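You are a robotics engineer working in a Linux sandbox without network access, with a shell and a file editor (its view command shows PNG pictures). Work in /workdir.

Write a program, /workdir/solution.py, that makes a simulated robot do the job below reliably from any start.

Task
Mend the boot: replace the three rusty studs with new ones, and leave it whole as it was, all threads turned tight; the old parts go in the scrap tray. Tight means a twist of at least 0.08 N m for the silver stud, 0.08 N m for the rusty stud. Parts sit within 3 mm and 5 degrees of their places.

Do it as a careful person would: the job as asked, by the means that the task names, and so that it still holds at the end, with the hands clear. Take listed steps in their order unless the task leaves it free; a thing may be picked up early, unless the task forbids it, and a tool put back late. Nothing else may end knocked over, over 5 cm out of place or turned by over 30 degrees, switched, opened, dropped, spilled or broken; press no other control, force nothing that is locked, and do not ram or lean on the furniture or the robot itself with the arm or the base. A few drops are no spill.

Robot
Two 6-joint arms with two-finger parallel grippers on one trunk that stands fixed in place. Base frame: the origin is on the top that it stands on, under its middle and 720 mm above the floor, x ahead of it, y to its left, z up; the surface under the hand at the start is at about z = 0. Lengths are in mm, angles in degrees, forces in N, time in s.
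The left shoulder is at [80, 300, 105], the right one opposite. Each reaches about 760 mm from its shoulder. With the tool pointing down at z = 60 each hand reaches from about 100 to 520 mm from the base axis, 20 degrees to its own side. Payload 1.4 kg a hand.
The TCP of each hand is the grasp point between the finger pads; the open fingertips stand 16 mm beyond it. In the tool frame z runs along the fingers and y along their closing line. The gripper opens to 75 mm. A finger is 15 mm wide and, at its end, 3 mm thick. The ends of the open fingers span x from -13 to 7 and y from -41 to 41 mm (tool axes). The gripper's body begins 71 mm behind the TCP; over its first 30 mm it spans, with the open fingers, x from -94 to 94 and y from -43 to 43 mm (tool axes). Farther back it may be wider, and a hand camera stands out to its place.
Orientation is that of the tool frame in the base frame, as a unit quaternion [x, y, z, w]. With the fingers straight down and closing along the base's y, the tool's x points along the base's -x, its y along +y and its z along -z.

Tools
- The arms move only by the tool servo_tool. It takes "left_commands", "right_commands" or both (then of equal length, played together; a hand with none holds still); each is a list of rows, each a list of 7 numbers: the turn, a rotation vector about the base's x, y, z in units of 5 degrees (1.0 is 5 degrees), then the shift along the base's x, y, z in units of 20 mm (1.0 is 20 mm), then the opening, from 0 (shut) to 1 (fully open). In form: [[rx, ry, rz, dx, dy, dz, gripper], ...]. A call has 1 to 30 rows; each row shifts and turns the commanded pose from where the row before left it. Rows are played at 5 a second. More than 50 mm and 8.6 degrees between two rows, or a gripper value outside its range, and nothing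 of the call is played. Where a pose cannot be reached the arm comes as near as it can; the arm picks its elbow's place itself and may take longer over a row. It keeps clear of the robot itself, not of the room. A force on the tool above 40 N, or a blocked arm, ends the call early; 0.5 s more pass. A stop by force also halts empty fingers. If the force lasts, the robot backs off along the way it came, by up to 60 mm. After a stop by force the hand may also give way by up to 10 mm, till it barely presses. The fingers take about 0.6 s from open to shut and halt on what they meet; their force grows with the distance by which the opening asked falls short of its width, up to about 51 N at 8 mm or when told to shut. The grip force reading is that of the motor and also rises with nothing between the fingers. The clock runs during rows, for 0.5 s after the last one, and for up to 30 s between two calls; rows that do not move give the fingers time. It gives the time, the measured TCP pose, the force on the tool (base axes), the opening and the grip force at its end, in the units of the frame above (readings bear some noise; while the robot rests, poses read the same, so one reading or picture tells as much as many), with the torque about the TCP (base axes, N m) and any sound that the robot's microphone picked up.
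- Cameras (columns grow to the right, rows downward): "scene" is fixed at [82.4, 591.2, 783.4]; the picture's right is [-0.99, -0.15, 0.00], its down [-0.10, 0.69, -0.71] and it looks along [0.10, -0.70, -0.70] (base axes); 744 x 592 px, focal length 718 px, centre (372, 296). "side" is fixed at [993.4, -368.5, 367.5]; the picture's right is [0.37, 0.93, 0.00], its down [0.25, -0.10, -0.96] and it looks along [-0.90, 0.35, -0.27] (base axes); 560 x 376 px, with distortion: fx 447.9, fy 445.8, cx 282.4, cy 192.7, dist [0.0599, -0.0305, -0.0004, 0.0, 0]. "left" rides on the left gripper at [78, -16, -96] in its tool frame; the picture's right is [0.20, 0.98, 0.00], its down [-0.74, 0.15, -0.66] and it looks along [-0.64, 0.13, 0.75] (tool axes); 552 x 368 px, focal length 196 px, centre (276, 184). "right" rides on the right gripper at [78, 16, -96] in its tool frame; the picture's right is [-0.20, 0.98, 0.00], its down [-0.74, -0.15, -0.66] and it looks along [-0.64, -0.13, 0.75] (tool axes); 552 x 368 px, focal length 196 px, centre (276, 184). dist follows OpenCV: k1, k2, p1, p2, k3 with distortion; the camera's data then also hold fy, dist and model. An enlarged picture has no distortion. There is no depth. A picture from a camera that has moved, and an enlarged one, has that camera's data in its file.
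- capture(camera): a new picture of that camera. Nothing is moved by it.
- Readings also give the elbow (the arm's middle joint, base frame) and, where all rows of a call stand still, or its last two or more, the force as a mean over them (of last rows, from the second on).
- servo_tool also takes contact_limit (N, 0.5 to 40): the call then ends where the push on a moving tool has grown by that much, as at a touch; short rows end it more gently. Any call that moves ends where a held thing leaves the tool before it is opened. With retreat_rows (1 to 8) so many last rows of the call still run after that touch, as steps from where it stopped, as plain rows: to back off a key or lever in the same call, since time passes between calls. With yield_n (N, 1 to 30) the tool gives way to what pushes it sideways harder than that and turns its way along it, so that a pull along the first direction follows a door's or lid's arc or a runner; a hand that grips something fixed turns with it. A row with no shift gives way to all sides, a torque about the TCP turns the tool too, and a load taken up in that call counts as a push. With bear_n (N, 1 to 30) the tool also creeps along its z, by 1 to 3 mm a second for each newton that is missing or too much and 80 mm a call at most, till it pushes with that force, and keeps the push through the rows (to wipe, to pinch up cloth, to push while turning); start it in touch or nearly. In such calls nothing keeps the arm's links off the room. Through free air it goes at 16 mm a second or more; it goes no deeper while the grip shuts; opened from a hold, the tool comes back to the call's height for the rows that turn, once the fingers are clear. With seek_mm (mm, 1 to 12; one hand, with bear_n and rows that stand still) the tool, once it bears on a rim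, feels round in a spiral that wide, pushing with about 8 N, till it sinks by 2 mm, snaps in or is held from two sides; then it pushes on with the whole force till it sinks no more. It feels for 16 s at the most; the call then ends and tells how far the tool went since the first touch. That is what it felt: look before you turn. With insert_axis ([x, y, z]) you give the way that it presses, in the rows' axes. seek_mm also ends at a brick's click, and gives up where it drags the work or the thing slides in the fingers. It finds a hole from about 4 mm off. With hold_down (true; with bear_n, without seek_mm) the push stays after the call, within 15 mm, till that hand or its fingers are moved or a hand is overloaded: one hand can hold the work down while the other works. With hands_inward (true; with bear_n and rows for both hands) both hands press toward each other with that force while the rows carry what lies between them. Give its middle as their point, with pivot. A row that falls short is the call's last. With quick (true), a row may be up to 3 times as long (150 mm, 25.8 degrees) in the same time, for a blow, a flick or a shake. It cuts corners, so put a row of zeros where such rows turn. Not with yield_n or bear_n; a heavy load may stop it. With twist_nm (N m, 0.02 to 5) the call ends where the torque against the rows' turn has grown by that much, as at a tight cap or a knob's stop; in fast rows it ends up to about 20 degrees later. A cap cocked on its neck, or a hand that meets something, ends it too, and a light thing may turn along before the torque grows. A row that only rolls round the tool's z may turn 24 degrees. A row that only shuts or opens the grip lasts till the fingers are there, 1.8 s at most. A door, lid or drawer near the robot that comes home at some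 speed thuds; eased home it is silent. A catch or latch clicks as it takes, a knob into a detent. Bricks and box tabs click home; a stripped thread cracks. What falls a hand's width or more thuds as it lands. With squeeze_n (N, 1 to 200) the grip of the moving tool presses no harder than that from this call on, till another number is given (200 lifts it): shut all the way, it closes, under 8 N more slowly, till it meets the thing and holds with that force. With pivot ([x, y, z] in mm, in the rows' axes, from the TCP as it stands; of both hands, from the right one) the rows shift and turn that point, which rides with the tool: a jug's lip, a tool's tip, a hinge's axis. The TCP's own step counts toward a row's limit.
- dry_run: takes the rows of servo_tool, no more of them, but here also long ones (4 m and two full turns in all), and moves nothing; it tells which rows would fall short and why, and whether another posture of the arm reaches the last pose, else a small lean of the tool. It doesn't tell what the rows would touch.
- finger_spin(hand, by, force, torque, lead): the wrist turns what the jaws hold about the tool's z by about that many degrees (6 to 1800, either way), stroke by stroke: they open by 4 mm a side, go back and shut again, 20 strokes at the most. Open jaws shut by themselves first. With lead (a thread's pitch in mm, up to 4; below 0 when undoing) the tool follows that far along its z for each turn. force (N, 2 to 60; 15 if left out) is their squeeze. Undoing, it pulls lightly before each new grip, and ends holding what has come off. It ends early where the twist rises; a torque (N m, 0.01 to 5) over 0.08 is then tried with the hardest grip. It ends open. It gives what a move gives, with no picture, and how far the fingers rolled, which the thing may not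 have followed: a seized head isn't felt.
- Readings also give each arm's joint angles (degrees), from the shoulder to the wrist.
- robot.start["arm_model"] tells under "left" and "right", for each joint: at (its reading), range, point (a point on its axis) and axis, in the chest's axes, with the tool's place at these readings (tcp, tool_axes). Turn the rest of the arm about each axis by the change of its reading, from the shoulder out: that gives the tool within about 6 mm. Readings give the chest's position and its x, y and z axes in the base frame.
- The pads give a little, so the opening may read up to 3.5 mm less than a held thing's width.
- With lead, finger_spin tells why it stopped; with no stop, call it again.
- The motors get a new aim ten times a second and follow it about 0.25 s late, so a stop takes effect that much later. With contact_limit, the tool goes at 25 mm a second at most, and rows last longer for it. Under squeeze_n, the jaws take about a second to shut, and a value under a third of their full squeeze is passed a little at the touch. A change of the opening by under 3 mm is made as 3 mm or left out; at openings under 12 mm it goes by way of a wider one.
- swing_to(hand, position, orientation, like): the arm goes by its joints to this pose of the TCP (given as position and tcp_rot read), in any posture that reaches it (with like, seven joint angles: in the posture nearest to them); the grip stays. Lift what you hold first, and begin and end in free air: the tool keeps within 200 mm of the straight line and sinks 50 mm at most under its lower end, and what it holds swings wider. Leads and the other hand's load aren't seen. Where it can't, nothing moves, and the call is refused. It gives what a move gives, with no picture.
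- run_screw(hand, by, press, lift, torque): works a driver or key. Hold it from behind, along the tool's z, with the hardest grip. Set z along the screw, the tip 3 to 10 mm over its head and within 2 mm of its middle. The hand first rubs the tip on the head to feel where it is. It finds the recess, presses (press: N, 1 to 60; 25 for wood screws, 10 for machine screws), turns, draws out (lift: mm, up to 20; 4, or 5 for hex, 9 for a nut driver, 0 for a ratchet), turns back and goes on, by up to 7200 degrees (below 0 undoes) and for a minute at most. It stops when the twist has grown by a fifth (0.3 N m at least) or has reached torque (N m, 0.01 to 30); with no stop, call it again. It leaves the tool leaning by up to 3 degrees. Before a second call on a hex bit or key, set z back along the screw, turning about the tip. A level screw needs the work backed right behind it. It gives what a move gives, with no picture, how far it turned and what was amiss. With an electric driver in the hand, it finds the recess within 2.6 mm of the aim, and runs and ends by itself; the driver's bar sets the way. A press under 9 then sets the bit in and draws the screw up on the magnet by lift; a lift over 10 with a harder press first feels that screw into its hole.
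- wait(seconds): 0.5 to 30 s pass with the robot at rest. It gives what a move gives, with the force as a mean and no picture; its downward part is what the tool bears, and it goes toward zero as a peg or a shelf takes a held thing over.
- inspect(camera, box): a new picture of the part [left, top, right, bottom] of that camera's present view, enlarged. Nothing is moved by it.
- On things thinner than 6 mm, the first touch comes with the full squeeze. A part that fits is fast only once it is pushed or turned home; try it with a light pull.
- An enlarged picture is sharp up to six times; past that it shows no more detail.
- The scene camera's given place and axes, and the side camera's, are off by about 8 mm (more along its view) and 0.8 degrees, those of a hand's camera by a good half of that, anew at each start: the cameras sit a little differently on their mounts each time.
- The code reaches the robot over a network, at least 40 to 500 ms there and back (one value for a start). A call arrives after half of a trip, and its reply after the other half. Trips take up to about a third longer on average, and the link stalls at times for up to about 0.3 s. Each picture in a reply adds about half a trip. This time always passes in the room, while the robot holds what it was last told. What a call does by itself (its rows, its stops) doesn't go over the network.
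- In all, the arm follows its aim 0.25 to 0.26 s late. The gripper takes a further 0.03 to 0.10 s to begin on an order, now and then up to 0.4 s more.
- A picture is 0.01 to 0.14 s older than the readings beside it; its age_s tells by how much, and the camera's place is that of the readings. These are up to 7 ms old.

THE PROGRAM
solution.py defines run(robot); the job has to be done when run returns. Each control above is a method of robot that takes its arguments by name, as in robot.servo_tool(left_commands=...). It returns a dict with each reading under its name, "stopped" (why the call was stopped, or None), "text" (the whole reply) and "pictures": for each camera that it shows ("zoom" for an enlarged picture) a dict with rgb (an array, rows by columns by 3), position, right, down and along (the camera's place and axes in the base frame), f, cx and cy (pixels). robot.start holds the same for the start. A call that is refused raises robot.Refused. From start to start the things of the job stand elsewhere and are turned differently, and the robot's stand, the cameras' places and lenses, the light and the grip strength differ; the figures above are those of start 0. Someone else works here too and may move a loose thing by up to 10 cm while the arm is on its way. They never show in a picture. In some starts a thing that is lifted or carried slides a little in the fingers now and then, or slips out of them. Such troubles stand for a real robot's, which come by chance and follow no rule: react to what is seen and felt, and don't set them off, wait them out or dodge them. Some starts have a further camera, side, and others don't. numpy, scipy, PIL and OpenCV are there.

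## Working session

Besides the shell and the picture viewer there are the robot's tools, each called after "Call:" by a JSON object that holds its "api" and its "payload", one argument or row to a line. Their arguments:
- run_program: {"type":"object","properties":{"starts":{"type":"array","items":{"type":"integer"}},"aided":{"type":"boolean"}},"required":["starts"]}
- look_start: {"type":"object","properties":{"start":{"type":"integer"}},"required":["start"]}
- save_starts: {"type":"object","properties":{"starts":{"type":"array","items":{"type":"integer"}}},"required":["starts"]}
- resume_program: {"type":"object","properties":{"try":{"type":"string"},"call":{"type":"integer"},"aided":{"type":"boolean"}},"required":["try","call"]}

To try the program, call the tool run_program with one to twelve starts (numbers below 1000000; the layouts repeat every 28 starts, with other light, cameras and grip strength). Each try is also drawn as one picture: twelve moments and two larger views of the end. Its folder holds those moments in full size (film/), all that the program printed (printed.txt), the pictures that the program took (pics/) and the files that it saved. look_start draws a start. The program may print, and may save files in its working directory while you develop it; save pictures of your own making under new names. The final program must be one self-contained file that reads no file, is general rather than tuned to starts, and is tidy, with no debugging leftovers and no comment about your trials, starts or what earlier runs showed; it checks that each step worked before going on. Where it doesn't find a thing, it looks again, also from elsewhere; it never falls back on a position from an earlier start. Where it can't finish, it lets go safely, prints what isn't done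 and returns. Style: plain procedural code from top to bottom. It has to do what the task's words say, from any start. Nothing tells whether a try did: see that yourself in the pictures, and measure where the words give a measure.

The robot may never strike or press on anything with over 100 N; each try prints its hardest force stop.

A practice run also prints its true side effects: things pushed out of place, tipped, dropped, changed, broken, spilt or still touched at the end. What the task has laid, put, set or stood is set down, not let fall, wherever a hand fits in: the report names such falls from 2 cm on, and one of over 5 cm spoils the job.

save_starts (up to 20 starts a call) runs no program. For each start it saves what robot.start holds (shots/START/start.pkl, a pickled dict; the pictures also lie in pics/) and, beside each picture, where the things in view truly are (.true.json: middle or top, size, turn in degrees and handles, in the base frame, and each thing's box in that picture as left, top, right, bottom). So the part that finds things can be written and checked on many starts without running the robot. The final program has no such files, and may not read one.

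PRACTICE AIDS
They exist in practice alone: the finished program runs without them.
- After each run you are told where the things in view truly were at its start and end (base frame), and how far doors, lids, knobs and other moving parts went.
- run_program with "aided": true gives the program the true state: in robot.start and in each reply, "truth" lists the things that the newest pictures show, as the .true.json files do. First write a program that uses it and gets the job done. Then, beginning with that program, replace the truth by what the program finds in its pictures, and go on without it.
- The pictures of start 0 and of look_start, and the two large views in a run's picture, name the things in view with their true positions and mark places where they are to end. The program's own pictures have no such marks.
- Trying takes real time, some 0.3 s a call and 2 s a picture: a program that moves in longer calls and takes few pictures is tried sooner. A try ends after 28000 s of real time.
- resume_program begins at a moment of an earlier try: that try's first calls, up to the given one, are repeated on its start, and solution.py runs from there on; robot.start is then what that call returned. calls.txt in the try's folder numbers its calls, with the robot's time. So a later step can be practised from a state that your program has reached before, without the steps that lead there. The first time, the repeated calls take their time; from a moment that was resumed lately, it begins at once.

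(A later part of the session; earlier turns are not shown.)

```bash
cd /workdir && cat src/d_sight.py src/e_ways.py
```

```text
# ---------------------------------------------------------------- the hand cameras


def tints(rgb):
    """How much redder than green, and how much greener than blue, colours are."""
    red, green, blue = np.moveaxis(np.log(np.asarray(rgb, np.float32) + 8), -1, 0)
    return red - green, green - blue


def shoot(camera, box=None):
    """A whole or enlarged picture, freed of the colour cast that the camera showed at the start."""
    if box is None:
        data = call('capture', camera=camera)['pictures'][camera]
    else:
        data = call('inspect', camera=camera, box=[int(round(side)) for side in box])['pictures']['zoom']
    red, yellow = np.clip(np.median(tints(STATE['robot'].start['pictures'][camera]['rgb']), axis=(1, 2)), -0.15, 0.15)
    return dict(rgb=np.clip(data['rgb'] * np.exp([-red, 0, yellow]) + 0.5, 0, 255).astype(np.uint8),
                f=data['f'], centre=np.array([data['cx'], data['cy']]), eye=np.array(data['position']),
                axes=np.column_stack([data['right'], data['down'], data['along']]), hidden=np.zeros(data['rgb'].shape[:2], np.uint8))


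def zoom_box(hand, point, zoom):
    """The part of a hand's view that shows a point (tool axes) enlarged."""
    camera = ARM[hand]['camera']
    half = camera['size'] / 2 / zoom
    middle = np.clip(project(camera, point), half, camera['size'] - half)
    return np.r_[middle - half, middle + half]


def calibrate_camera(hand):
    """Finds the hand camera's true place on the gripper from the open fingers. Tells whether they showed clearly."""
    p, R = read_pose(hand)
    whole = STATE['robot'].start['pictures'][hand]
    camera = ARM[hand]['camera'] = dict(f=whole['f'], centre=np.array([whole['cx'], whole['cy']]), size=np.array(whole['rgb'].shape[1::-1]))
    edges = finger_edges(reading(hand, 'grip_width'))
    picture = shoot(hand, np.r_[camera['centre'] - [90, 79], camera['centre'] + [94, 44]])
    step = max(0.5, 156 / picture['f'])
    shifts = grid(picture['axes'].T, [17, 17, 28], [step, step, 2.5])
    shift, _ = best_shift(picture, placed(edges[::2], p, R), shifts, 1.2)
    p, R, quality, _ = fit([picture], lambda eye: edges, p + shift, R, [5, 3, 2, 2], (12, 12, 12, 0.4, 0.4, 0.4), (p, R))
    camera.update(eye=(picture['eye'] - p) @ R, axes=R.T @ picture['axes'])
    return quality > 0.65


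def put_camera(hand, picture):
    """Sets a hand's picture at the place where that hand is believed to be."""
    p, R = tool(hand)
    camera = ARM[hand]['camera']
    picture.update(eye=p + R @ camera['eye'], axes=R @ camera['axes'])
    return p, R


def hiding(picture, solids):
    """The picture with convex solids masked."""
    mask = np.zeros_like(picture['hidden'])
    for solid in solids:
        if ((solid - picture['eye']) @ picture['axes'][:, 2]).min() > 5:
            cv2.fillConvexPoly(mask, cv2.convexHull(np.round(project(picture, solid)).astype(np.int32)), 1)
    return dict(picture, hidden=picture['hidden'] | cv2.dilate(mask, np.ones((3, 3))))


def look(hand, at=None, zoom=3.0):
    """A picture from a hand, whole or enlarged about the point at, with the hand itself masked."""
    p, R = tool(hand)
    picture = shoot(hand, None if at is None else zoom_box(hand, (at - p) @ R, zoom))
    put_camera(hand, picture)
    solids = hand_solids(reading(hand, 'grip_width'))
    if at is None and hand == 'right' and STATE['held']:
        solids.append(STATE['held'][0] + 17 * BALL)
    return hiding(picture, [solid @ R.T + p for solid in solids])


def is_rust(rgb):
    red, yellow = tints(rgb)
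    return (red > 0.37) & (yellow > 0.2)


def is_green(rgb):
    red, yellow = tints(rgb)
    return (red < -0.18) & (yellow > 0.1)


def is_tan(rgb):
    """The colour of wood and of brass."""
    red, yellow = tints(rgb)
    return (red > 0.1) & (red < 0.4) & (yellow > 0.18)


def share_of(picture, colour, p, radius):
    """How much of what a picture shows round a point has a colour."""
    points = p + grid(picture['axes'].T[:2], [radius, radius], [radius / 4] * 2)
    pixels = project(picture, points[in_view(picture, points)]).astype(int)
    return colour(picture['rgb'][pixels[:, 1], pixels[:, 0]]).sum() / max(1, len(pixels))


def patches(picture, colour, spread):
    found = cv2.morphologyEx(colour(cv2.blur(picture['rgb'], (3, 3))).astype(np.uint8), cv2.MORPH_OPEN, np.ones((3, 3)))
    return cv2.dilate(found, np.ones((2 * spread + 1, 2 * spread + 1)))


def showing(thing, picture):
    """The picture with everything masked that can't be part of a thing, by its colour."""
    hidden = picture['hidden'].copy()
    if thing['colour']:
        hidden |= 1 - patches(picture, thing['colour'], 9)
    if thing is BOARD:
        hidden |= patches(picture, TRAY['colour'], 4)
    return dict(picture, hidden=hidden)


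# ---------------------------------------------------------------- keeping track of things and of the arms' errors

BOOT = dict(name='boot', model=boot_model, height=SOLE_HEIGHT, colour=None, slots=np.arange(24, 27))
BOARD = dict(name='board', model=board_model, height=BOARD_HEIGHT, colour=is_tan, turns=range(-32, 33, 4))
TRAY = dict(name='scrap tray', model=tray_model, height=BOARD_HEIGHT + 4 + TRAY_DEPTH, colour=is_green, turns=range(-88, 89, 4))
FIRST_SPREAD = np.diag(np.r_[([1.5] * 6 + [5] * 3 + [1] * 3) * 2, 25, 25, 2] ** 2)
LOOSELY = (15, 15, 15, 3, 3, 5)     # how far a fit may take the boot from its believed pose


def learn(hand, p, R, information):
    """Shares the difference between the boot's believed and seen pose between it and the arm's errors (a Kalman step)."""
    arm, q = ARM[hand], joints(hand)
    moved = np.abs(q - arm['sighted at']).max()
    strayed = max(0.0, np.linalg.norm((p - BOOT['p'])[:2]) - 12)
    own, spread = np.r_[arm['slots'], BOOT['slots']], STATE['spread']
    spread[own, own] += np.r_[[0] * 6, [0.5 + 0.01 * moved] * 3, [0.25 + 0.005 * moved] * 3, [0.5 + strayed] * 2, 0.25 + strayed / 3] ** 2
    lever = np.eye(6)
    lever[:3, 3:] = np.radians(np.cross(np.eye(3), BOOT['p'] - tool(hand, q)[0])).T
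    H = np.zeros((6, len(spread)))
    H[:, own] = np.c_[-lever @ np.c_[forward(hand, q)[2], np.eye(6)], np.eye(6)[:, [0, 1, 5]]]
    spread = STATE['spread'] = np.linalg.inv(np.linalg.inv(spread) + H.T @ information @ H)
    step = spread @ H.T @ information @ np.r_[p - BOOT['p'], rotvec(R @ BOOT['R'].T)]
    arm['sighted at'] = q
    for other in ARM.values():
        offsets, shift, twist = np.split(step[other['slots']], [6, 9])
        other.update(offsets=other['offsets'] + offsets, shift=other['shift'] + shift, twist=rot(twist) @ other['twist'])
    x, y, yaw = step[BOOT['slots']]
    BOOT.update(p=BOOT['p'] + [x, y, 0], R=spin(yaw) @ BOOT['R'])


def refind(picture):
    """Fits the boot to a picture, searching ever more widely round its believed pose."""
    p, R = BOOT['p'], BOOT['R']
    edges = visible(picture, boot_model, p, R)
    if len(edges) < 50:
        return p, R, 0.0, None
    fits = [fit([picture], boot_model, p, R, [8, 6, 4, 3, 2, 2], LOOSELY)]
    if fits[-1][2] < 0.6:
        shift, _ = best_shift(picture, edges[::3], grid(np.eye(3), [24, 24, 18], [2, 2, 3]), 2.5)
        fits.append(fit([picture], boot_model, p + shift, R, [12, 10, 8, 6, 4, 3, 2, 2], LOOSELY))
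    if fits[-1][2] < 0.6 and picture['eye'][2] > SOLE_HEIGHT + 60:
        turns = [spin(yaw) @ R for yaw in range(-44, 45, 4)]
        p, R, _ = locate(picture, boot_model, p, turns, 130, 2.5, (20, 20, 10, 2, 2, 10), (-14, 0, 14), 2)
        if len(visible(picture, boot_model, p, R)) > 0.6 * len(edges):
            fits.append(fit([picture], boot_model, p, R, [4, 3, 2, 2], LOOSELY))
    return max(fits, key=lambda result: result[2])


def sight(hand, picture, close_up=None):
    """Corrects the believed poses of a hand and of the boot by a picture, and perhaps an enlarged one. Tells whether the boot is in it."""
    p, R, quality, information = refind(picture)
    if quality < 0.48 or R[2, 2] < 0.99:
        return False
    if close_up:
        p, R, _, information = fit([picture, close_up], boot_model, p, R, [8, 5, 3, 2, 2], LOOSELY)
    for _ in range(2):
        p_old, R_old = tool(hand)
        learn(hand, p, R, information)
        p_new, R_new = put_camera(hand, picture)
        p, R = p_new + R_new @ R_old.T @ (p - p_old), R_new @ R_old.T @ R
        if np.linalg.norm(p_new - p_old) < 2:
            break
    return True


def spot(thing, picture):
    """Sets the board's or the tray's pose from a picture, if enough of it shows there."""
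    picture = showing(thing, picture)
    turns = [spin(yaw) @ thing['R'] for yaw in thing['turns']]
    p, R, quality = locate(picture, thing['model'], thing['p'], turns, 140, 2.5, (20, 20, 4, 1.5, 1.5, 10), (-8, 0, 8), 2)
    if quality < (0.36 if np.linalg.norm(p - thing['p']) < 25 else 0.5):
        return False
    p = on_level(picture, project(picture, p), thing['height'] + np.clip(p[2] - thing['height'], -8, 6))
    thing.update(p=np.r_[p[:2], thing['height']], R=spin(heading(R[:, 0])))
    return True


def spot_cups(picture):
    """Notes a cup that a picture shows near the board or near the right hand."""
    for middle in (BOARD['p'], tool('right')[0]):
        p, _, quality = locate(picture, cup_model, np.r_[middle[:2], CUP_HEIGHT], [np.eye(3)], 260, 2.5, (20, 20, 6, 2, 2, 1), (-14, -7, 0, 7, 14))
        if quality > 0.55:
            STATE['cups'] = [cup for cup in STATE['cups'] if np.linalg.norm(cup - p) > 2 * CUP_RADIUS] + [p]


# ---------------------------------------------------------------- choosing poses and ways

CLEAR_HEIGHT = 155.0        # above the boot's studs and whatever stands round the work
MAST_RADIUS, FOOT_RADIUS, FOOT_HEIGHT = 32.0, 60.0, 170.0
FEET = {'left': np.array([60, 300, 0]), 'right': np.array([60, -300, 0])}
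PLATE_HALF = np.array([40, 105])                    # of the plate under an arm's foot
BARE_RADIUS, CLUTTER_HEIGHT = 240.0, 50.0           # farther from the right foot, low things may lie about
PARKED = {'left': (35, 230), 'right': (-10, 200)}   # bearing and distance from the arm's foot


@functools.cache
def hand_points(width):
    """Points on the outside of a gripper, its camera and its wrist, in tool axes."""
    half, lines = width / 2, []
    for side in (-1, 1):
        for y in side * np.array([[half] * 4, [half + 3, half + 8, half + 20, 43]]):
            lines.append(np.c_[[6, 6, 6, -6, -31, -56, -94, -94], y[[2, 1, 0, 0, 1, 2, 2, 3]], [-40, -11, 16, 16, -11, -30, -57, -68]])
    lines += [[[x0, -y, z], [x1, -y, z], [x1, y, z], [x0, y, z], [x0, -y, z]]
              for x0, x1, y, z in ((-94, 8, 43, -68), (-94, 8, 43, -100), (65, 100, 34, -95), (65, 100, 34, -125))]
    corners = [np.array(line, float) for line in lines]
    return np.vstack(corners + [along_line(line, 6)[:, :3] for line in corners] + [ring([-44, 0, z], 36, 12)[:, :3] for z in (-130, -170, -210)])


def outside_box(points, thing, middle, half):
    """Level distance of points from a rectangle in a thing's axes; below zero inside."""
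    return (np.abs(((points - thing['p']) @ thing['R'])[..., :2] - middle) - half).max(axis=-1)


def outside_sole(points):
    x, y, _ = np.moveaxis((points - BOOT['p']) @ BOOT['R'], -1, 0)
    return np.maximum(np.abs(y) - np.interp(x, *SOLE.T), np.abs(x) - SOLE[-1, 0])


def seat(k, height=0.0):
    return BOOT['p'] + BOOT['R'] @ SEATS[k] + UP * height


def ground(p):
    """Height of what a stud at p lies on."""
    if p[2] > SOLE_HEIGHT / 2:
        on_boss = min(np.linalg.norm((p - seat(k))[:2]) for k in range(len(SEATS))) < BOSS_RADIUS
        return SOLE_HEIGHT + BOSS_HEIGHT * on_boss
    if outside_box(p, TRAY, 0, TRAY_HALF) < 0:
        return TRAY['p'][2] - TRAY_DEPTH
    if outside_box(p, BOARD, RACK_MIDDLE, RACK_HALF) < 0:
        return BOARD_HEIGHT + RACK_HEIGHT
    return BOARD_HEIGHT if outside_box(p, BOARD, 0, BOARD_HALF) < 0 else 0.0


def room(p, R, width, floor, spare=None, studs=()):
    """The least gap between a hand at this pose and what stands round it, each gap weighed by how well it is known."""
    points, tips = p + hand_points(width) @ R.T, p + 16 * R[:, 2]
    z = points[:, 2] - 0.045 * np.maximum(np.linalg.norm(points - tips, axis=1) - 25, 0)

    def off(x, y):
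        return np.hypot(points[:, 0] - x, points[:, 1] - y)

    tall = [(off(0, 0) - MAST_RADIUS, np.inf)] + [((off(x, y) - FOOT_RADIUS) / 2, FOOT_HEIGHT) for x, y, _ in FEET.values()]
    tall += [(off(x, y) - CUP_RADIUS - 3, CUP_HEIGHT + 3) for x, y, _ in STATE['cups']]
    seats = [(off(*seat(k)[:2]) - 10, seat(k, 0 if state == 'empty' else 19)[2]) for k, state in enumerate(STATE['seats']) if k != spare]
    if floor >= SOLE_HEIGHT:
        close, low = seats, [(outside_sole(points), SOLE_HEIGHT)]
    else:
        tall += seats + [(outside_sole(points) - 8, SOLE_HEIGHT), (outside_box(points, BOOT, 0, LAST_HALF), LAST_HEIGHT)]
        board = outside_box(points, BOARD, 0, BOARD_HALF)
        known = np.max([BARE_RADIUS - off(*FEET['right'][:2]), 20 - board, 65 - off(*tips[:2])], axis=0) * 3
        close = [(known, CLUTTER_HEIGHT), (np.maximum(known, 8), CUP_HEIGHT)]
        low = [(-np.inf, 0.0), (board, BOARD_HEIGHT), (outside_box(points, BOARD, RACK_MIDDLE, RACK_HALF), BOARD_HEIGHT + RACK_HEIGHT),
               (np.abs(outside_box(points, TRAY, 0, TRAY_HALF - 2)) - 3, TRAY['p'][2]),
               ((np.abs(points - FEET['right'])[:, :2] - PLATE_HALF).max(axis=1), 6.0)]
    low += [(off(x, y) - 12, height + 9) for x, y, height in studs]
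    return min([np.maximum(beside, 2 * (z - top)).min() / 2.5 for beside, top in tall]
               + [np.maximum(beside, z - top).min() for beside, top in close]
               + [np.maximum(2 * beside, 2 * (z - top) if top > floor + 1 else 10 * (z - top + 1.5)).min() for beside, top in low])


def choose(hand, options, floor, spare=None, studs=(), rise=0.0):
    """The best of the options (cost, p, R, opening) by the room round the hand and its joints' leeway: p, R, opening and merit.
    Poses like those that have led to trouble cost more."""
    for p_failed, R_failed in STATE['failed']:
        options = [(cost + np.clip(35 - max(15, np.linalg.norm(p - p_failed)) - np.linalg.norm(rotvec(R @ R_failed.T)) / 2, 0, 20), p, R, width)
                   for cost, p, R, width in options]
    best, best_merit = None, -np.inf
    for cost, p, R, width in sorted(options, key=lambda option: option[0]):
        if 10 - cost <= best_merit:
            break
        gap = min(10.0, room(p, R, width, floor, spare, studs))
        if gap > 0 and gap - cost > best_merit:
            gap = min([gap] + [1.5 * leeway(hand, solve(hand, p + UP * height, R)) + 0.5 for height in {0, rise}])
            if gap > 0 and gap - cost > best_merit:
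                best, best_merit = (p, R, width, gap - cost), gap - cost
    STATE['chosen'] = [best[:2]] if best else []
    return best


def lowest(hand, q):
    p, R = tool(hand, q)
    return p[2] + (np.array([[6, 0, 25], [-6, 0, 25], [-94, 43, -57], [-94, -43, -57], [100, 32, -95], [100, -32, -95]]) @ R[2]).min()


def raised(hand, q):
    """Joint angles that lift the hand clear of everything."""
    p, R = tool(hand, q)
    return q if lowest(hand, q) > CLEAR_HEIGHT else reaching(hand, p + UP * (CLEAR_HEIGHT - lowest(hand, q)), R, q)


def travel(hand, p, R):
    """Goes up, over everything and down again to a pose, after parking the other hand."""
    other = 'left' if hand == 'right' else 'right'
    if not ARM[other]['parked']:
        park(other)
    go_over(hand, p, R)


def go_over(hand, p, R):
    ARM[hand]['parked'] = False
    goal = reaching(hand, p, R)
    rise, above = raised(hand, joints(hand)), raised(hand, goal)
    over = between(hand, rise, above)
    for q in over:
        q[2] += max(0, CLEAR_HEIGHT - lowest(hand, q)) / min(-2.0, forward(hand, q)[2][2, 2])
    follow(hand, line(hand, *tool(hand, rise), rate=12) + over + line(hand, *tool(hand, goal), rate=12, start=above), rate=12)
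    if np.linalg.norm(tool(hand)[0] - tool(hand, goal)[0]) > 25:
        raise Trouble(f'the {hand} hand fell short of its place')


def aloft(hand, yaw, distance):
    """A pose high above the table at this bearing and distance from an arm's foot."""
    return FEET[hand] + spin(yaw) @ [distance, 0, CLEAR_HEIGHT + 26], facing(yaw)


def park(hand):
    go_over(hand, *aloft(hand, *PARKED[hand]))
    ARM[hand]['parked'] = True
```

```bash
cd /workdir && cat src/f_finding.py src/g_turning.py
```

```text
# ---------------------------------------------------------------- finding things

VIEWS = [(0, 140), (-45, 170), (45, 170), (25, 290), (-20, 290), (-55, 290), (60, 290), (75, 220), (45, 380), (70, 400), (0, 390), (-90, 140)]
LYING = [spin(yaw) @ rot([0, tilt, 0]) @ spin(roll)
         for tilt, roll in ((90, 0), (90, 30), (110, 0), (70, 0), (70, 30), (42, 0)) for yaw in range(0, 360, 10)]
ON_END = [spin(yaw) @ rot([0, 152, 0]) @ spin(roll) for roll in (0, 30) for yaw in range(0, 360, 15)] + [spin(yaw) for yaw in range(0, 60, 10)]
LYING_HEIGHT = 9.0      # of a lying stud's middle


def find(thing):
    """Looks for the boot, board or tray from one place after another, and with the scene camera."""
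    for view in [None] + VIEWS[::-1] if thing is BOOT else VIEWS[:3] + [None] + VIEWS[3:]:
        if view:
            travel('right', *aloft('right', *view))
        picture = showing(thing, look('right') if view else shoot('scene'))
        p, R, quality = locate(picture, thing['model'], np.array([300, -100, thing['height']]), [spin(yaw) for yaw in range(0, 360, 4)],
                               520, 2.5, (20, 20, 8, 2, 2, 10), (-14, 0, 14) if view else (0,), 6)
        if thing is BOARD and quality > 0.5:
            _, R, quality = locate(picture, rack_model, p, [R, R @ spin(180)], 5, 2.5, (3, 3, 3, 0.5, 0.5, 0.5))
        if quality > 0.5:
            thing.update(p=np.r_[p[:2], thing['height']], R=spin(heading(R[:, 0])))
            for slot in thing.get('slots', []):
                STATE['spread'][slot] = STATE['spread'][:, slot] = FIRST_SPREAD[slot]
            return
    raise Trouble(f"the {thing['name']} is not to be seen")


def hover(hand, p, short=20):
    """Brings a hand high above a place."""
    yaw = bearing(hand, p)
    travel(hand, np.r_[p[:2], CLEAR_HEIGHT + 26] - spin(yaw) @ [short, 0, 0], facing(yaw))


def view_boot(hand, k):
    """Sights the boot from high above a seat. Returns the picture."""
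    for _ in range(4):
        hover(hand, seat(k))
        picture = look(hand)
        if not sight(hand, picture):
            park(hand)
            find(BOOT)
        elif np.linalg.norm((seat(k) - tool(hand)[0])[:2]) < 60:
            return picture
    raise Trouble('the boot is not where it was seen')


def sight_boot(hand, close_up=None):
    """Sights the boot from close by, where it has to be about as believed."""
    before = tool(hand)[0] - BOOT['p']
    if not sight(hand, look(hand), close_up) or np.linalg.norm(tool(hand)[0] - BOOT['p'] - before) > 20:
        raise Trouble('the boot is not where it was seen')


def survey():
    """A picture from the right hand, high up, by which the boot, the board, the tray and any cup are kept track of."""
    picture = look('right')
    picture['has boot'] = in_view(picture, BOOT['p'] + SEATS @ BOOT['R'].T).sum() > 3 and sight('right', picture)
    spot(BOARD, picture)
    spot(TRAY, picture)
    spot_cups(picture)
    return picture


def disc(radius, inner=0.0):
    distance = np.hypot(*np.mgrid[-int(radius):int(radius) + 1, -int(radius):int(radius) + 1])
    kernel = ((distance <= radius) & (distance >= inner)).astype(np.float32)
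    return kernel / kernel.sum()


def stud_spots(picture, height, rusty):
    """Places at this height that may hold a stud: small patches with edges all ways and of its colour. The likeliest come first."""
    places, colours, seen = top_view(picture, np.r_[picture['eye'][:2], height], 420, 1.5)
    light = np.log(colours.astype(np.float32) + 8)
    odd = ((light - np.log(cv2.medianBlur(colours, 31).astype(np.float32) + 8)) ** 2).sum(axis=2)
    odd /= odd + 0.04
    gx, gy = (cv2.Sobel(light.mean(axis=2), cv2.CV_32F, dx, 1 - dx, scale=0.125) for dx in (1, 0))
    gx, gy = np.array([gx, gy]) / np.sqrt(gx * gx + gy * gy + 0.001)

    def mean(values, *radii):
        return cv2.filter2D((values * seen).astype(np.float32), -1, disc(*radii))

    xx, xy, yy = mean(gx * gx, 8), mean(gx * gy, 8), mean(gy * gy, 8)
    score = xx + yy - np.hypot(xx - yy, 2 * xy) - 0.7 * mean(gx * gx + gy * gy, 19, 11) + 0.3 * (mean(odd, 8) - mean(odd, 19, 11))
    score = (score + 0.3) * mean(is_rust(colours), 4) if rusty else score * mean(np.exp(-light.var(axis=2) / 0.0075), 4.5)
    on_sole = outside_sole(picture['eye'] + (places - picture['eye']) * (picture['eye'][2] - SOLE_HEIGHT - 9) / (picture['eye'][2] - height))
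    score *= (np.linalg.norm(places - picture['eye'], axis=2) < 460) & (on_sole < 0 if height > SOLE_HEIGHT else on_sole > 8)
    for k, state in enumerate(STATE['seats']):
        score *= (state == 'empty') | (np.linalg.norm(places - seat(k, 5), axis=2) > 19)
    if rusty:
        score *= outside_box(places, TRAY, 0, TRAY_HALF) > 0
    peaks = (score == cv2.dilate(score, np.ones((13, 13)))) & (score > 0.2)
    return list(places[peaks][np.argsort(-score[peaks])])


def floor_spots(picture):
    return stud_spots(picture, 13, False)[:8] + stud_spots(picture, 13, True)[:3]


def judge_stud(picture, p, R):
    """Two shares of a stud's edges that are found: of those on its dome and shank, which tell its ends apart, and of
    those in the direction with fewest, which tell it from things of parallel lines."""
    edges = visible(picture, stud_model, p, R)
    if len(edges) < 8:
        return 0.0, 0.0
    _, normals, distance, weight = match_edges(picture, edges, 3)
    found = weight * np.exp(-0.5 * (distance / 0.8) ** 2)
    ends = np.abs((edges[:, :3] - p) @ R[:, 2]) > HEX_HALF + 0.6
    return found[ends].sum() / max(1, ends.sum()), 2 * np.linalg.eigvalsh((normals.T * found) @ normals / len(edges))[0]


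def lying_stud(p, R=None, span=14, drift=np.zeros(3)):
    """What an enlarged picture shows near p, where things seem shifted by drift: a stud's pose, the fit's quality,
    its seeming height over its ground and its kind."""
    picture = look('right', p, np.clip(np.linalg.norm(p - tool('right')[0]) / 40 + 2.5, 3, 6))
    picture = hiding(picture, [seat(k, 8) + 13 * BALL for k, state in enumerate(STATE['seats']) if state != 'empty'])
    middle, best = np.r_[p[:2], ground(p - drift) + LYING_HEIGHT + drift[2]], dict(p=p, quality=0.0, rusty=None)
    doubt = (10, 10, 5, 15, 15, 15)
    for turns, height in ([] if R is None else [([R], 0)]) + [(LYING, 0), (ON_END, 3), (LYING, -8), (LYING, 8)]:
        if best['quality'] < 0.48 and (height == 0 or best['quality'] > 0.15):
            p, R, quality = locate(picture, stud_model, middle, turns, span, 0.5, doubt, (height,), 8)
            flipped = fit([picture], stud_model, p, R @ rot([180, 0, 0]), [4, 3, 2, 2], doubt)
            if flipped[2] > quality - 0.05:
                p, R = max((p, R), flipped[:2], key=lambda pose: judge_stud(picture, *pose))
            high = p[2] - extent(R[:, 2], -UP) - ground(p - drift)
            quality = min(quality, 1.3 * judge_stud(picture, p, R)[1]) - 0.01 * max(0.0, abs(high - drift[2]) - 7)
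            if quality > best['quality']:
                best = dict(p=p, R=R, quality=quality, high=high, rusty=share_of(picture, is_rust, p, 5) > 0.3)
    return best


def is_kind(stud, rusty, quality=0.35):
    return stud['rusty'] == rusty and stud['quality'] > quality


def find_loose(rusty):
    """A loose stud of a kind, looked for from place to place and then seen from straight above, with what lies round it."""
    mistaken = []
    for place in VIEWS:
        while True:
            travel('right', *aloft('right', *place))
            picture = survey()
            spots = stud_spots(picture, 13, rusty)[:8] + stud_spots(picture, SOLE_HEIGHT + LYING_HEIGHT, rusty)[:2 * picture['has boot']]
            studs = (lying_stud(p) for p in spots if all(np.linalg.norm(p - other) > 25 for other in mistaken))
            stud = next((stud for stud in studs if is_kind(stud, rusty)), None)
            if not stud or len(mistaken) > 10:
                break
            mistaken.append(stud['p'])
            hover('right', stud['p'])
            picture = survey()
            stud = lying_stud(stud['p'], stud['R'], 25)
            if is_kind(stud, rusty):
                neighbours = [p for p in floor_spots(picture) if np.linalg.norm(p - stud['p']) > 20]
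                return dict(stud, drift=np.clip(stud['high'], -12, 12) * UP, neighbours=neighbours)
    raise Trouble(f"no loose {'rusty' if rusty else 'new'} stud is to be seen")


def seated_stud(hand, k, out):
    """The stud on a seat, from an enlarged picture: how far it stands out (as given, unless it shows clearly) and the yaw
    at which jaws meet its flats. None if the seat's brass lies bare."""
    picture = look(hand, seat(k, 8), 4)
    fits = [fit([picture], stud_model, seat(k, HEX_HALF + height), spin(yaw), [8, 5, 3, 2, 2], (0.4, 0.4, 4, 0.5, 0.5, 15))
            for height in (0, 2.6, 5.2) for yaw in range(0, 60, 15)]
    p, R, quality, _ = max(fits, key=lambda result: result[2])
    if quality > 0.33 or share_of(picture, is_tan, seat(k), 4) < 0.15:
        return dict(out=p[2] - seat(k, HEX_HALF)[2] if quality > 0.33 else out, flats=heading(R[:, 0]) + 30)


def holding():
    """Tells whether the right hand, which does all the carrying, has a stud."""
    if reading('right', 'grip_width') < 10:
        STATE['held'] = None
    return STATE['held'] is not None


def held_pose():
    """Where the stud in the right hand is believed to be."""
    if not holding():
        raise Trouble('the stud slipped out of the fingers')
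    p, R = tool('right')
    return p + R @ STATE['held'][0], R @ STATE['held'][1]


def centred(middle, axes):
    """A stud's middle (tool axes), moved to where the jaws put it."""
    across = np.array([0.0, 1.0, 0.0])
    return np.array([middle[0], (extent(axes[:, 2], -across) - extent(axes[:, 2], across)) / 2, middle[2]])


def note_held(p, R, rusty):
    p_tool, R_tool = tool('right')
    STATE['held'], STATE['held rusty'] = (centred((p - p_tool) @ R_tool, R_tool.T @ R), R_tool.T @ R), rusty


def measure_held():
    """Finds how the stud sits in the fingers. If it showed clearly, returns the picture with the stud masked."""
    picture = look('right', held_pose()[0], 4)
    (p_tool, axes), (middle, turn) = tool('right'), STATE['held']
    shifts, best = grid(axes.T[::2], [6, 6], [0.75, 0.75]), (0.0, None)
    for tilt, swing in [(0, 0), (15, 0), (-15, 0), (0, 20), (0, -20), (30, 0), (-30, 0), (0, 45), (0, -45), (50, 0), (-50, 0)]:
        for roll in (0, 20, 40) if best[0] < 0.52 else ():
            R = axes @ rot([0, tilt, swing]) @ turn @ spin(roll)
            p = p_tool + axes @ centred(middle, axes.T @ R)
            for shift in (0, best_shift(picture, visible(picture, stud_model, p, R)[::2], shifts, 2.0)[0]):
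                p_fit, R_fit, quality, _ = fit([picture], stud_model, p + shift, R, [8, 5, 3, 2, 2], (4, 0.3, 4, 10, 10, 10), axes=axes)
                quality -= 0.006 * np.linalg.norm(p_fit - p)
                best = max(best, (quality, ((p_fit - p_tool) @ axes, axes.T @ R_fit)), key=lambda result: result[0])
    if best[0] > 0.36:
        STATE['held'] = best[1]
        p, R = held_pose()
        rings = np.array([ring(UP * z, radius + 0.8, 12)[:, :3] for radius, z in np.r_[PROFILE[:1], [[2.5, 0]], PROFILE[1:] + [1.3, 0]]])
        return hiding(picture, [p + part.reshape(-1, 3) @ R.T for part in (rings[:2], rings[2:])])


# ---------------------------------------------------------------- turning a stud on its seat

OPEN = 31.0                         # the opening that clears a stud
ON_HEX = np.array([0, 0, 13.0])     # where the hexagon's middle is between the fingers
THREAD = 5.5                        # turns, and mm, from tight to free


def on_stud(k, yaw, lean, height):
    """The tool pose that has a seat's stud between the fingers, so much higher than with their tips just over the boss."""
    R = facing(yaw, lean)
    return seat(k, HEX_HALF + lean / 12 + height) - R @ ON_HEX, R


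def on_flats(plan, yaw, bias=0.0):
    """The tool pose for a stroke: high enough that the thread can't draw the fingertips down on the boss."""
    return on_stud(plan['k'], yaw, plan['lean'], 1.6 + 0.25 * np.clip(plan['out'], 0, THREAD) + bias)


def plan_strokes(hand, k):
    """The lean and the least and greatest yaw of the best stroke that a hand can make at a seat, with its merit."""
    yaws = bearing(hand, seat(k)) + np.arange(-120, 121, 10)
    best = dict(merit=-np.inf)
    for lean in (0, 6, 12, 20, 28):
        first = None
        for yaw in yaws:
            p, R = on_stud(k, yaw, lean, 0)
            fine = room(p, R, OPEN, SOLE_HEIGHT, k) > 2 and all(leeway(hand, solve(hand, p + UP * z, R)) > 2.4 for z in (0, 10))
            first = None if not fine else yaw if first is None else first
            merit = -np.inf if first is None else min(180, (yaw - first + 1) // 60 * 60) + 0.01 * (yaw - first) - 3 * lean
            if merit > best['merit'] and yaw - first > 65:
                best = dict(hand=hand, k=k, lean=lean, least=first, greatest=yaw, merit=merit)
    return best


def begin_strokes(k):
    """Brings the better hand down round a seat's stud. Returns the plan of its strokes, or None if no stud is there."""
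    hand = max(ARM, key=lambda hand: plan_strokes(hand, k)['merit'] + (40 if hand == 'right' else 0))
    view_boot(hand, k)
    plan = plan_strokes(hand, k)
    if 'lean' not in plan:
        raise Trouble('a seat is out of reach')
    open_to(hand, OPEN)
    plan['yaw'] = (plan['least'] + plan['greatest']) / 2
    move(hand, *on_stud(k, plan['yaw'], plan['lean'], 29), rate=12)
    sight_boot(hand)
    stud = seated_stud(hand, k, THREAD / 2 if STATE['seats'][k] == 'loose' else 0.0)
    STATE['seats'][k] = 'loose' if stud else 'empty'
    if stud:
        plan.update(stud)
        move(hand, *on_flats(plan, plan['yaw']), speed=12)
        return plan


def roll(plan, yaw, rate, bias=0.0, **options):
    """Turns the hand about the stud to this yaw. Tells whether a twist stopped it."""
    hand, path = plan['hand'], [joints(plan['hand'])]
    for between_yaw in np.linspace(plan['yaw'], yaw, int(abs(yaw - plan['yaw']) / rate) + 2)[1:]:
        path.append(reaching(hand, *on_flats(plan, between_yaw, bias), path[-1]))
    stopped = follow(hand, path[1:], rate=rate, free=ARM[hand]['opening'] > 0, **options)
    plan['yaw'] += wrap(heading(tool(hand)[1][:, 1]) - 90 - (middle := (plan['yaw'] + yaw) / 2)) + middle - plan['yaw']
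    return stopped


def take_hold(plan, way, squeeze):
    """Lets go, goes back as far as it can for a stroke this way round (1 undoes) and grips the flats. Returns the width."""
    hand = plan['hand']
    end = plan['least'] if way > 0 else plan['greatest']
    yaw = end + way * ((way * (plan['flats'] - end) + 3) % 60 - 3)
    open_to(hand, OPEN)
    roll(plan, yaw, 20)
    sight_boot(hand)
    for lift in (0, 0.8, 1.6):
        p, R = on_flats(plan, yaw, lift)
        settle(hand, p + R @ ON_HEX, R, ON_HEX, 1.3, 2)
        width = shut(hand, squeeze)
        if 14 < width < 19 and (plan['out'] > 1.5 or tool(hand)[0][2] > p[2] - lift - 1.5):
            return width
        open_to(hand, OPEN)
    raise Trouble('the fingers missed the flats of the stud')


def stroke(plan, way, squeeze, rate, bias, **options):
    """Grips the stud and turns it as far as the hand goes. Tells whether a twist stopped it."""
    width = take_hold(plan, way, squeeze)
    start = plan['yaw']
    stopped = roll(plan, plan['greatest'] if way > 0 else plan['least'], rate, bias, **options)
    plan['out'] += (plan['yaw'] - start) / 360
    plan['flats'] = plan['yaw'] + (30 if min(width, reading(plan['hand'], 'grip_width')) > 17.6 else 0)
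    p, R = tool(plan['hand'])
    if np.linalg.norm((p + R @ ON_HEX - seat(plan['k']))[:2]) > 6:
        raise Trouble('the boot has shifted')
    return stopped


def step_back(plan):
    """Lets go of a seat's stud and lifts the fingers clear of it."""
    open_to(plan['hand'], OPEN)
    move(plan['hand'], *on_stud(plan['k'], plan['yaw'], plan['lean'], 25), speed=12)


def comes_out(k):
    """Pulls lightly on the stud that the right hand grips, and lifts it off its seat if it is free."""
    p, R = tool('right')
    for pull, least in ((6, 1.6), (12, 5.5)):
        move('right', p + pull * UP, R, free=False)
        if tool('right')[0][2] - p[2] < least or reading('right', 'grip_width') < 15:
            move('right', p, R, free=False)
            return False
    note_held(seat(k, HEX_HALF + THREAD) + tool('right')[0] - p, spin(heading(R[:, 1])), True)
    STATE['seats'][k] = 'empty'
    return True


def unscrew(k):
    """Undoes a seat's stud. The right hand ends holding it; the left one leaves it standing in its hole."""
    plan = begin_strokes(k)
    if plan and plan['hand'] == 'right' and plan['out'] > THREAD - 1:
        take_hold(plan, 1, 35)
    while plan:
        if plan['hand'] == 'left' and plan['out'] > THREAD + 1.3:
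            return step_back(plan)
        if plan['hand'] == 'right' and plan['out'] > THREAD - 1 and comes_out(k):
            return
        if plan['out'] > THREAD + 2.5:
            raise Trouble('a stud did not come off')
        stroke(plan, 1, 35, 12 if plan['out'] > 0.4 else 7, 0.5)


def holds_twist(plan):
    """Turns the stud on in small steps until it forces the jaws apart, which takes about 0.25 N m. Tells whether it did."""
    hand = plan['hand']
    narrowest = take_hold(plan, -1, 19)
    start = plan['yaw']
    for turn in range(3, 31, 3):
        roll(plan, start - turn, 3, -0.5)
        narrowest = min(narrowest, reading(hand, 'grip_width'))
        if narrowest < 16.9 and reading(hand, 'grip_width') > narrowest + 0.35:
            return True
    plan['flats'] = plan['yaw']
    return False


def screw_in(k):
    """Turns the stud that stands on a seat home and tight."""
    plan = begin_strokes(k)
    if not plan:
        raise Trouble('the new stud is not on its seat')
    while True:
        if plan['out'] > 1.5:
            stroke(plan, -1, 20, 12, -1.5)
        elif (stroke(plan, -1, 20, 7, -0.5, twist_nm=0.12) or plan['out'] < -1) and holds_twist(plan):
            break
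        plan['strokes'] = plan.get('strokes', 0) + 1
        if plan['out'] < -3 or plan['strokes'] > 70:
            raise Trouble('a stud turns without getting tight')
    step_back(plan)
    sight_boot(plan['hand'])
    stud = seated_stud(plan['hand'], k, 0.0)
    if not stud or stud['out'] > 1.2:
        raise Trouble('a stud is not home')
    STATE['seats'][k] = 'silver'
```

```bash
cd /workdir && cat src/h_carrying.py src/i_job.py
```

```text
# ---------------------------------------------------------------- carrying studs
# Only a grip aslant from the dome's side lets the hand, leaning the other way, hold a stud upright. Where there is no
# room for that grip, the stud is first taken from above and laid down where there is.

ASLANT = np.array([1.0, 0, 12.5])   # where the hexagon's middle is in a slanting grip


def finger_tips(R, width):
    """Height of the lowest fingertip over the TCP."""
    return (np.array([[x, side * (width / 2 + 3), 16] for x in (-6, 6) for side in (-1, 1)]) @ R[2]).min()


def slanting_grips(p, axis):
    rise = np.degrees(np.arcsin(np.clip(axis[2], -1, 1))) if abs(axis[2]) > 0.15 else 0.0
    turns = [((46 - slant) / 3, facing(heading(axis), rise - slant)) for slant in (46, 44, 42, 40, 38, 36.5)]
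    return [(cost, p - R @ ASLANT, R, OPEN) for cost, R in turns]


def upright_grips(p, axis, floor):
    """Grips from above at every yaw; those with the dome toward the camera, upright and well open cost least."""
    options = []
    for turn in range(0, 360, 15):
        for lean, sideways in ((0, 0), (12, 0), (-12, 0), (25, 0), (-25, 0), (0, 12), (0, -12)):
            R = spin(heading(axis) + turn) @ rot([sideways, -lean, 0]) @ DOWN
            ahead, behind = extent(axis, R[:, 1]), extent(axis, -R[:, 1])
            middle = p + axis * [1, 1, 0] + R[:, 1] * ((ahead - behind) / 2 - axis * [1, 1, 0] @ R[:, 1])
            for play in (7, 4):
                width = round(ahead + behind + 2 * play)
                depth = min(12.5, (floor + 3.5 - middle[2] - finger_tips(R, width)) / -R[2, 2])
                cost = min(3.0, abs(turn - 180) / 10, 1.5 + abs(wrap(turn)) / 10) + abs(lean) / 12 + abs(sideways) / 6 + (7 - play) * 0.7
                options.append((cost, middle - depth * R[:, 2], R, width))
    return options


def plan_grip(stud, near=None):
    """The best grip on a lying stud, if possible with the tool's axes near these; for a new stud, a slanting one where there is room."""
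    p, axis = stud['p'] - stud['drift'], stud['R'][:, 2]
    floor = ground(p)
    options = upright_grips(p, axis, floor)
    if not stud['rusty']:
        options += [(cost - (11 if 'laid' in stud else 7), *rest) for cost, *rest in slanting_grips(p, axis)]
    if near is not None:
        options = [(cost + min(3.0, np.linalg.norm(rotvec(R @ near.T)) / 10), p, R, width) for cost, p, R, width in options]
    grip = choose('right', options, floor, studs=stud['neighbours'], rise=20) or choose('right', options, floor, rise=10)
    if not grip:
        raise Trouble('there is no room to grip a stud')
    return grip[0] + stud['drift'], grip[1], grip[2]


def look_again(stud, span):
    """The stud as seen from where the hand is now. A slight change of its place is put down to the arm's errors, as drift."""
    drift = stud.get('drift', np.zeros(3))
    seen = lying_stud(stud['p'], stud['R'], span, drift)
    change = seen['p'] - stud['p']
    if not is_kind(seen, stud['rusty'], 0.26 if np.linalg.norm(change) < 6 else 0.35):
        raise Trouble('a stud is not where it was seen')
    if 'drift' in stud and np.linalg.norm(change[:2]) < 10:
        drift = drift + change
    return dict(stud, **seen, drift=np.r_[drift[:2], np.clip(seen['high'], -12, 12)])


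def pick_up(stud):
    """Takes a lying stud with the right hand, looking at it anew from lower and lower down."""
    p, R, width = plan_grip(stud)
    open_to('right', width)
    height = None
    for _ in range(5):
        if height is None:
            height = 40
            travel('right', p + UP * height, R)
        stud = look_again(stud, 14 if height < 40 else 20)
        p, R, width = plan_grip(stud, R)
        p_now, R_now = tool('right')
        if np.linalg.norm((p - p_now)[:2]) > 18 or np.linalg.norm(rotvec(R @ R_now.T)) > 20:
            height = None
        elif height > 20:
            height = 20
            move('right', p + UP * height, R, speed=12)
        else:
            break
    else:
        raise Trouble('no grip on a stud could be settled on')
    open_to('right', width)
    move('right', p + 14 * UP, R, speed=10)
    settle('right', p + 14 * UP + R @ ON_HEX, R, ON_HEX, 1.3, 3)
    move('right', p, R, speed=4, free=False)
    if tool('right')[0][2] > p[2] + 2:
        move('right', p - 2 * UP, R, speed=4, free=False)
    if tool('right')[0][2] > p[2] + 3.5 or shut('right', 25) < 12:
        raise Trouble('the fingers did not get round a stud')
    note_held(stud['p'], stud['R'], stud['rusty'])
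    move('right', tool('right')[0] + 24 * UP, R, speed=8)
    measure_held()


def lowered(place, R):
    """The tool position that has the held stud over a place, with it or the fingers on the floor there, and the stud's fall from it."""
    middle, axes = STATE['held']
    bottom = R[2] @ middle - extent(R @ axes[:, 2], -UP)
    fall = max(0.0, bottom - finger_tips(R, 24))
    return place - R @ middle * [1, 1, 0] + UP * (fall - bottom), fall


def let_go():
    """Opens the fingers round a stud that has been set down and lifts them clear. Returns the stud's pose."""
    pose = held_pose()
    open_to('right', reading('right', 'grip_width') + 11)
    STATE['held'] = None
    p, R = tool('right')
    move('right', p + 26 * UP, R, speed=8)
    return pose


def set_down(p, R):
    """Lowers the held stud toward a tool pose until the floor stops it, and lets go. Returns the stud's pose."""
    held_pose()
    move('right', p + 8 * UP, R, speed=12)
    for height in np.arange(3, -22, -3.5):
        before = tool('right')[0][2]
        move('right', p + UP * height, R, speed=4, free=False)
        if tool('right')[0][2] > max(before - 1.2, p[2] + height + 3):
            move('right', tool('right')[0] - UP, R, free=False)
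            return let_go()
    raise Trouble('the floor was not felt under a stud')


def stations(picture, spots):
    """Free places near the right arm's foot and on the rack."""
    places = [FEET['right'] + spin(yaw) @ [distance, 0, 0] for distance in (160, 180, 200, 225) for yaw in range(-60, 41, 20)]
    places = [p for p in places if outside_box(p, BOARD, 0, BOARD_HALF) > 25 and outside_box(p, BOOT, 0, LAST_HALF) > 60]
    places += [BOARD['p'] + BOARD['R'] @ np.r_[RACK_MIDDLE + [x, 0], RACK_HEIGHT] for x in (-62, -25, 25, 62)]
    return [p for p in places if in_view(picture, p) and outside_box(p, TRAY, 0, TRAY_HALF) > 25
            and all(np.linalg.norm((p - other)[:2]) > 40 for other in spots)]


def plan_laying(places, spots):
    """The tool pose that lays the held stud level on one of the places, if possible so that it can be taken aslant."""
    axis = DOWN @ STATE['held'][1][:, 2]
    level = spin(-heading(axis)) @ turn_onto(axis, axis * [1, 1, 0] + [1e-3, 0, 0]) @ DOWN
    turns = [(cost + abs(sideways) / 10, rot([sideways, -rise, 0]) @ level)
             for cost, rise in ((0, 3), (3, 20), (9, -20), (11, -38)) for sideways in (0, 15, -15)] + [(16, spin(-heading(axis)) @ DOWN)]
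    options, away = [], np.arange(84, 277, 12)
    for place in places:
        yaws = bearing('right', place) + away
        grips = [choose('right', slanting_grips(place + 8.5 * UP, spin(yaw)[:, 0]), place[2], studs=spots, rise=20) for yaw in yaws]
        merits = np.array([grip[3] if grip else -6 for grip in grips])
        merits = np.minimum(merits, np.convolve(np.pad(merits, 1, constant_values=-6), [0.35, 0.3, 0.35], 'valid')) - abs(away - 180) / 60
        for yaw, merit in zip(yaws, merits):
            for cost, R in turns:
                p, fall = lowered(place, spin(yaw) @ R)
                options.append((cost + fall - merit, p, spin(yaw) @ R, OPEN))
    pose = choose('right', options, BOARD_HEIGHT + RACK_HEIGHT, studs=spots, rise=15)
    if not pose:
        raise Trouble('there is no room to lay a stud down')
    return pose[:2]


def lay_down():
    """Lays the held stud down near the right arm's foot, and returns it as it is seen to lie."""
    travel('right', *aloft('right', -10, 140))
    picture = survey()
    spots = floor_spots(picture)
    measure_held()
    p, R = plan_laying(stations(picture, spots), spots)
    travel('right', p + 35 * UP, R)
    p, R = set_down(p, R)
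    return look_again(dict(p=p, R=R, rusty=STATE['held rusty'], laid=True, neighbours=spots), 22)


def plan_standing(k):
    """The tool's axes with which the right hand can stand its stud in a seat's hole, or None."""
    middle, axes = STATE['held']
    upright = turn_onto(DOWN @ axes[:, 2], UP) @ DOWN
    if upright[2, 2] > -0.55 or upright[2] @ middle - TIP > finger_tips(upright, 17) - 1.5:
        return None
    turns = [spin(yaw + 90 - heading(upright[:, 1])) @ upright for yaw in range(0, 360, 8)]
    options = [(abs(wrap(heading(R[:, 1]) - 90 - bearing('right', seat(k)))) / 45, seat(k, TIP) - R @ middle, R, OPEN) for R in turns]
    pose = choose('right', options, SOLE_HEIGHT, k, rise=8)
    return pose and pose[1]


def sight_tip(clearly=True):
    """Sights the held stud and the boot under it. Returns the place of the stud's tip in tool axes."""
    close_up = measure_held()
    if clearly and not close_up:
        raise Trouble('the stud in the fingers is not seen clearly')
    sight_boot('right', close_up)
    middle, axes = STATE['held']
    return middle - TIP * axes[:, 2]


def stand_in_hole(k):
    """Sets the held stud upright in a seat's hole, and lets go once the hole is felt and seen to hold it."""
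    view_boot('right', k)
    measure_held()
    R = plan_standing(k)
    if R is None:
        raise Trouble('the stud sits badly in the fingers')
    travel('right', seat(k, TIP + 28) - R @ STATE['held'][0], R)
    for height in (12, 5, 5, 5, 5):
        tip = sight_tip()
        R = turn_onto(held_pose()[1][:, 2], UP) @ tool('right')[1]
        if R[2, 2] > -0.52:
            raise Trouble('the stud has turned in the fingers')
        move('right', seat(k, height) - R @ tip, R, speed=8)
        if height > 5:
            continue
        tip, along, ends = sight_tip(), np.cross(R[:, 1], UP), []
        settle('right', seat(k, 2.5), R, tip, 1.0, 3)
        for shift in (0, 4, -5, 5):
            move('right', seat(k, -2.5) + shift * along - R @ tip, R, speed=2.5, free=False)
            ends.append(tool('right')[0])
        move('right', (ends[-1] + ends[-2]) / 2 - 1.5 * UP, R, free=False)
        tip = sight_tip(clearly=False)
        error = tool('right')[0] + tool('right')[1] @ tip - seat(k)
        if np.linalg.norm(ends[-1] - ends[-2]) < 4 and abs(error @ R[:, 1]) < 1.2 and abs(error @ along) < 3 and error[2] < 1.5:
            STATE['seats'][k] = 'loose'
            let_go()
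            return
        move('right', seat(k, 6) - R @ tip, R, speed=8)
    raise Trouble('the stud did not find its hole')


def draw_out(k):
    """Takes the stud that stands loose in a seat's hole with the right hand."""
    view_boot('right', k)
    stud = seated_stud('right', k, THREAD) or dict(flats=0.0)
    options = [(abs(wrap(yaw - stud['flats'], 60)) / 10 + lean / 20, *on_stud(k, yaw, lean, THREAD - lean / 24), OPEN)
               for yaw in bearing('right', seat(k)) + np.arange(-40, 41, 5) for lean in range(0, 46, 5)]
    grip = choose('right', options, SOLE_HEIGHT, k, rise=10)
    if not grip:
        raise Trouble('the old stud is out of reach')
    p, R = (grip[0] - BOOT['p']) @ BOOT['R'], BOOT['R'].T @ grip[1]
    open_to('right', OPEN)
    travel('right', grip[0] + 26 * UP, grip[1])
    for height in (12, 0):
        sight_boot('right')
        move('right', BOOT['p'] + BOOT['R'] @ p + UP * height, BOOT['R'] @ R, speed=8)
    settle('right', BOOT['p'] + BOOT['R'] @ (p + R @ ON_HEX), BOOT['R'] @ R, ON_HEX, 1.3, 2)
    if shut('right', 30) < 14 or not comes_out(k):
        raise Trouble('the old stud did not come out')


def view_tray():
    """Brings the right hand high above the tray. Returns the places of the rusty studs in it."""
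    for _ in range(4):
        hover('right', TRAY['p'], 15)
        picture = look('right')
        if not spot(TRAY, picture):
            find(TRAY)
        elif np.linalg.norm((TRAY['p'] - tool('right')[0])[:2]) < 50:
            places, colours, seen = top_view(picture, TRAY['p'] - UP * (TRAY_DEPTH - LYING_HEIGHT), 100, 1.0)
            rust = (is_rust(colours) & seen & (outside_box(places, TRAY, 0, TRAY_HALF) < 0)).astype(np.uint8)
            _, _, sizes, middles = cv2.connectedComponentsWithStats(cv2.morphologyEx(rust, cv2.MORPH_OPEN, np.ones((3, 3))))
            return [places[int(y), int(x)] for (x, y), area in zip(middles[1:], sizes[1:, 4]) for _ in range(int(area / 330 + 0.7))]
    raise Trouble('the scrap tray is not where it was seen')


def put_in_tray():
    """Sets the held stud down on a free part of the tray's floor."""
    others = view_tray()
    measure_held()
    floor, yaw, options = TRAY['p'] - UP * TRAY_DEPTH, bearing('right', TRAY['p']), []
    for place in floor + grid(TRAY['R'].T[:2], [40, 20], [20, 20]):
        cost = sum(max(0.0, 45 - np.linalg.norm((place - other)[:2])) / 3 for other in others) + np.linalg.norm(place - floor) / 50
        for turn in (0, 40, -40):
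            for lean in (0, 12, 25):
                p, fall = lowered(place, facing(yaw + turn, lean))
                options.append((cost + fall / 2 + (abs(turn) + 2 * lean) / 40, p, facing(yaw + turn, lean), OPEN))
    pose = choose('right', options, floor[2], studs=others)
    if not pose:
        raise Trouble('the scrap tray is out of reach')
    p, R = pose[:2]
    travel('right', p + 60 * UP, R)
    if share_of(look('right'), is_green, np.r_[(p + R @ STATE['held'][0])[:2], floor[2]], 18) < 0.7:
        raise Trouble('the scrap tray has been moved')
    set_down(p, R)


# ---------------------------------------------------------------- the job


def get_bearings():
    """Finds the hand cameras' places, the boot, its rusty studs, the board and the tray."""
    for hand in ARM:
        if not calibrate_camera(hand):
            park(hand)
            calibrate_camera(hand)
    find(BOOT)
    shares = np.full(len(SEATS), np.nan)
    for k in (4, 3, 5, 2, 1, 0):
        if np.isnan(shares[k]):
            picture = view_boot('right', k)
            for j in range(len(SEATS)):
                if in_view(picture, seat(j, 10) + 8 * BALL).all():
                    shares[j] = share_of(picture, is_rust, seat(j, 10), 5)
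    if np.isnan(shares).any() or (shares > 0.3).sum() != WORN:
        raise Trouble('the rusty studs are not seen clearly')
    STATE['seats'] = ['rusty' if share > 0.3 else 'silver' for share in shares]
    find(BOARD)
    find(TRAY)
    survey()


def take_out(k):
    """Brings the stud of a seat into the tray."""
    if STATE['seats'][k] != 'empty':
        unscrew(k)
    if STATE['seats'][k] != 'empty':
        draw_out(k)
    if holding():
        put_in_tray()


def gather_scrap(count):
    """Sees that so many rusty studs are in the tray, and fetches any that fell on the way."""
    for _ in range(count + 1):
        if not holding():
            if len(view_tray()) >= count:
                return
            pick_up(find_loose(rusty=True))
        put_in_tray()
    raise Trouble('a rusty stud is missing from the tray')


def put_in(k):
    """Fetches a new stud and screws it tight into a seat."""
    if STATE['seats'][k] == 'empty':
        if not holding():
            pick_up(find_loose(rusty=False))
        for _ in range(4):
            held_pose()
            if plan_standing(k) is not None:
                break
            pick_up(lay_down())
        stand_in_hole(k)
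    screw_in(k)


def attempt(step, *arguments, tries=5):
    """Runs a step until it works, with the hands made free in between. Tells whether it worked."""
    for _ in range(tries):
        try:
            for hand in ARM:
                if ARM[hand]['opening'] == 0 and not (hand == 'right' and holding()):
                    open_to(hand, OPEN)
            step(*arguments)
            return True
        except Trouble as trouble:
            print(f'{step.__name__}: {trouble}')
            STATE['failed'] += STATE.pop('chosen', [])
    return False


def free_hand():
    if holding():
        lay_down()


def clear_hands():
    for hand in ARM:
        if not ARM[hand]['parked']:
            park(hand)


def mend():
    """Does as much of the job as can be done. Returns what is left undone."""
    if not attempt(get_bearings):
        return ['the boot, the board or the tray was not found']
    worn, emptied = [k for k, state in enumerate(STATE['seats']) if state == 'rusty'], []
    for k in worn:
        if attempt(free_hand):
            attempt(take_out, k)
        if STATE['seats'][k] == 'empty':
            emptied.append(k)
            attempt(gather_scrap, len(emptied), tries=3)
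    for k in emptied:
        if attempt(free_hand):
            attempt(put_in, k, tries=8)
    undone = [f'seat {k + 1} has no tight new stud' for k in worn if STATE['seats'][k] != 'silver']
    if not (attempt(free_hand) and attempt(gather_scrap, len(emptied), tries=2)):
        undone.append('a rusty stud is not in the tray')
    return undone


def run(robot):
    STATE.update({'robot': robot, 'reading': robot.start, 'seats': ['unknown'] * len(SEATS), 'spread': FIRST_SPREAD.copy(),
                  'held': None, 'cups': [], 'failed': []})
    for hand in ARM:
        set_up_arm(hand)
    undone = mend()
    attempt(free_hand)
    attempt(clear_hands)
    print('Not done: ' + '; '.join(undone) if undone else 'The boot is mended.')
```

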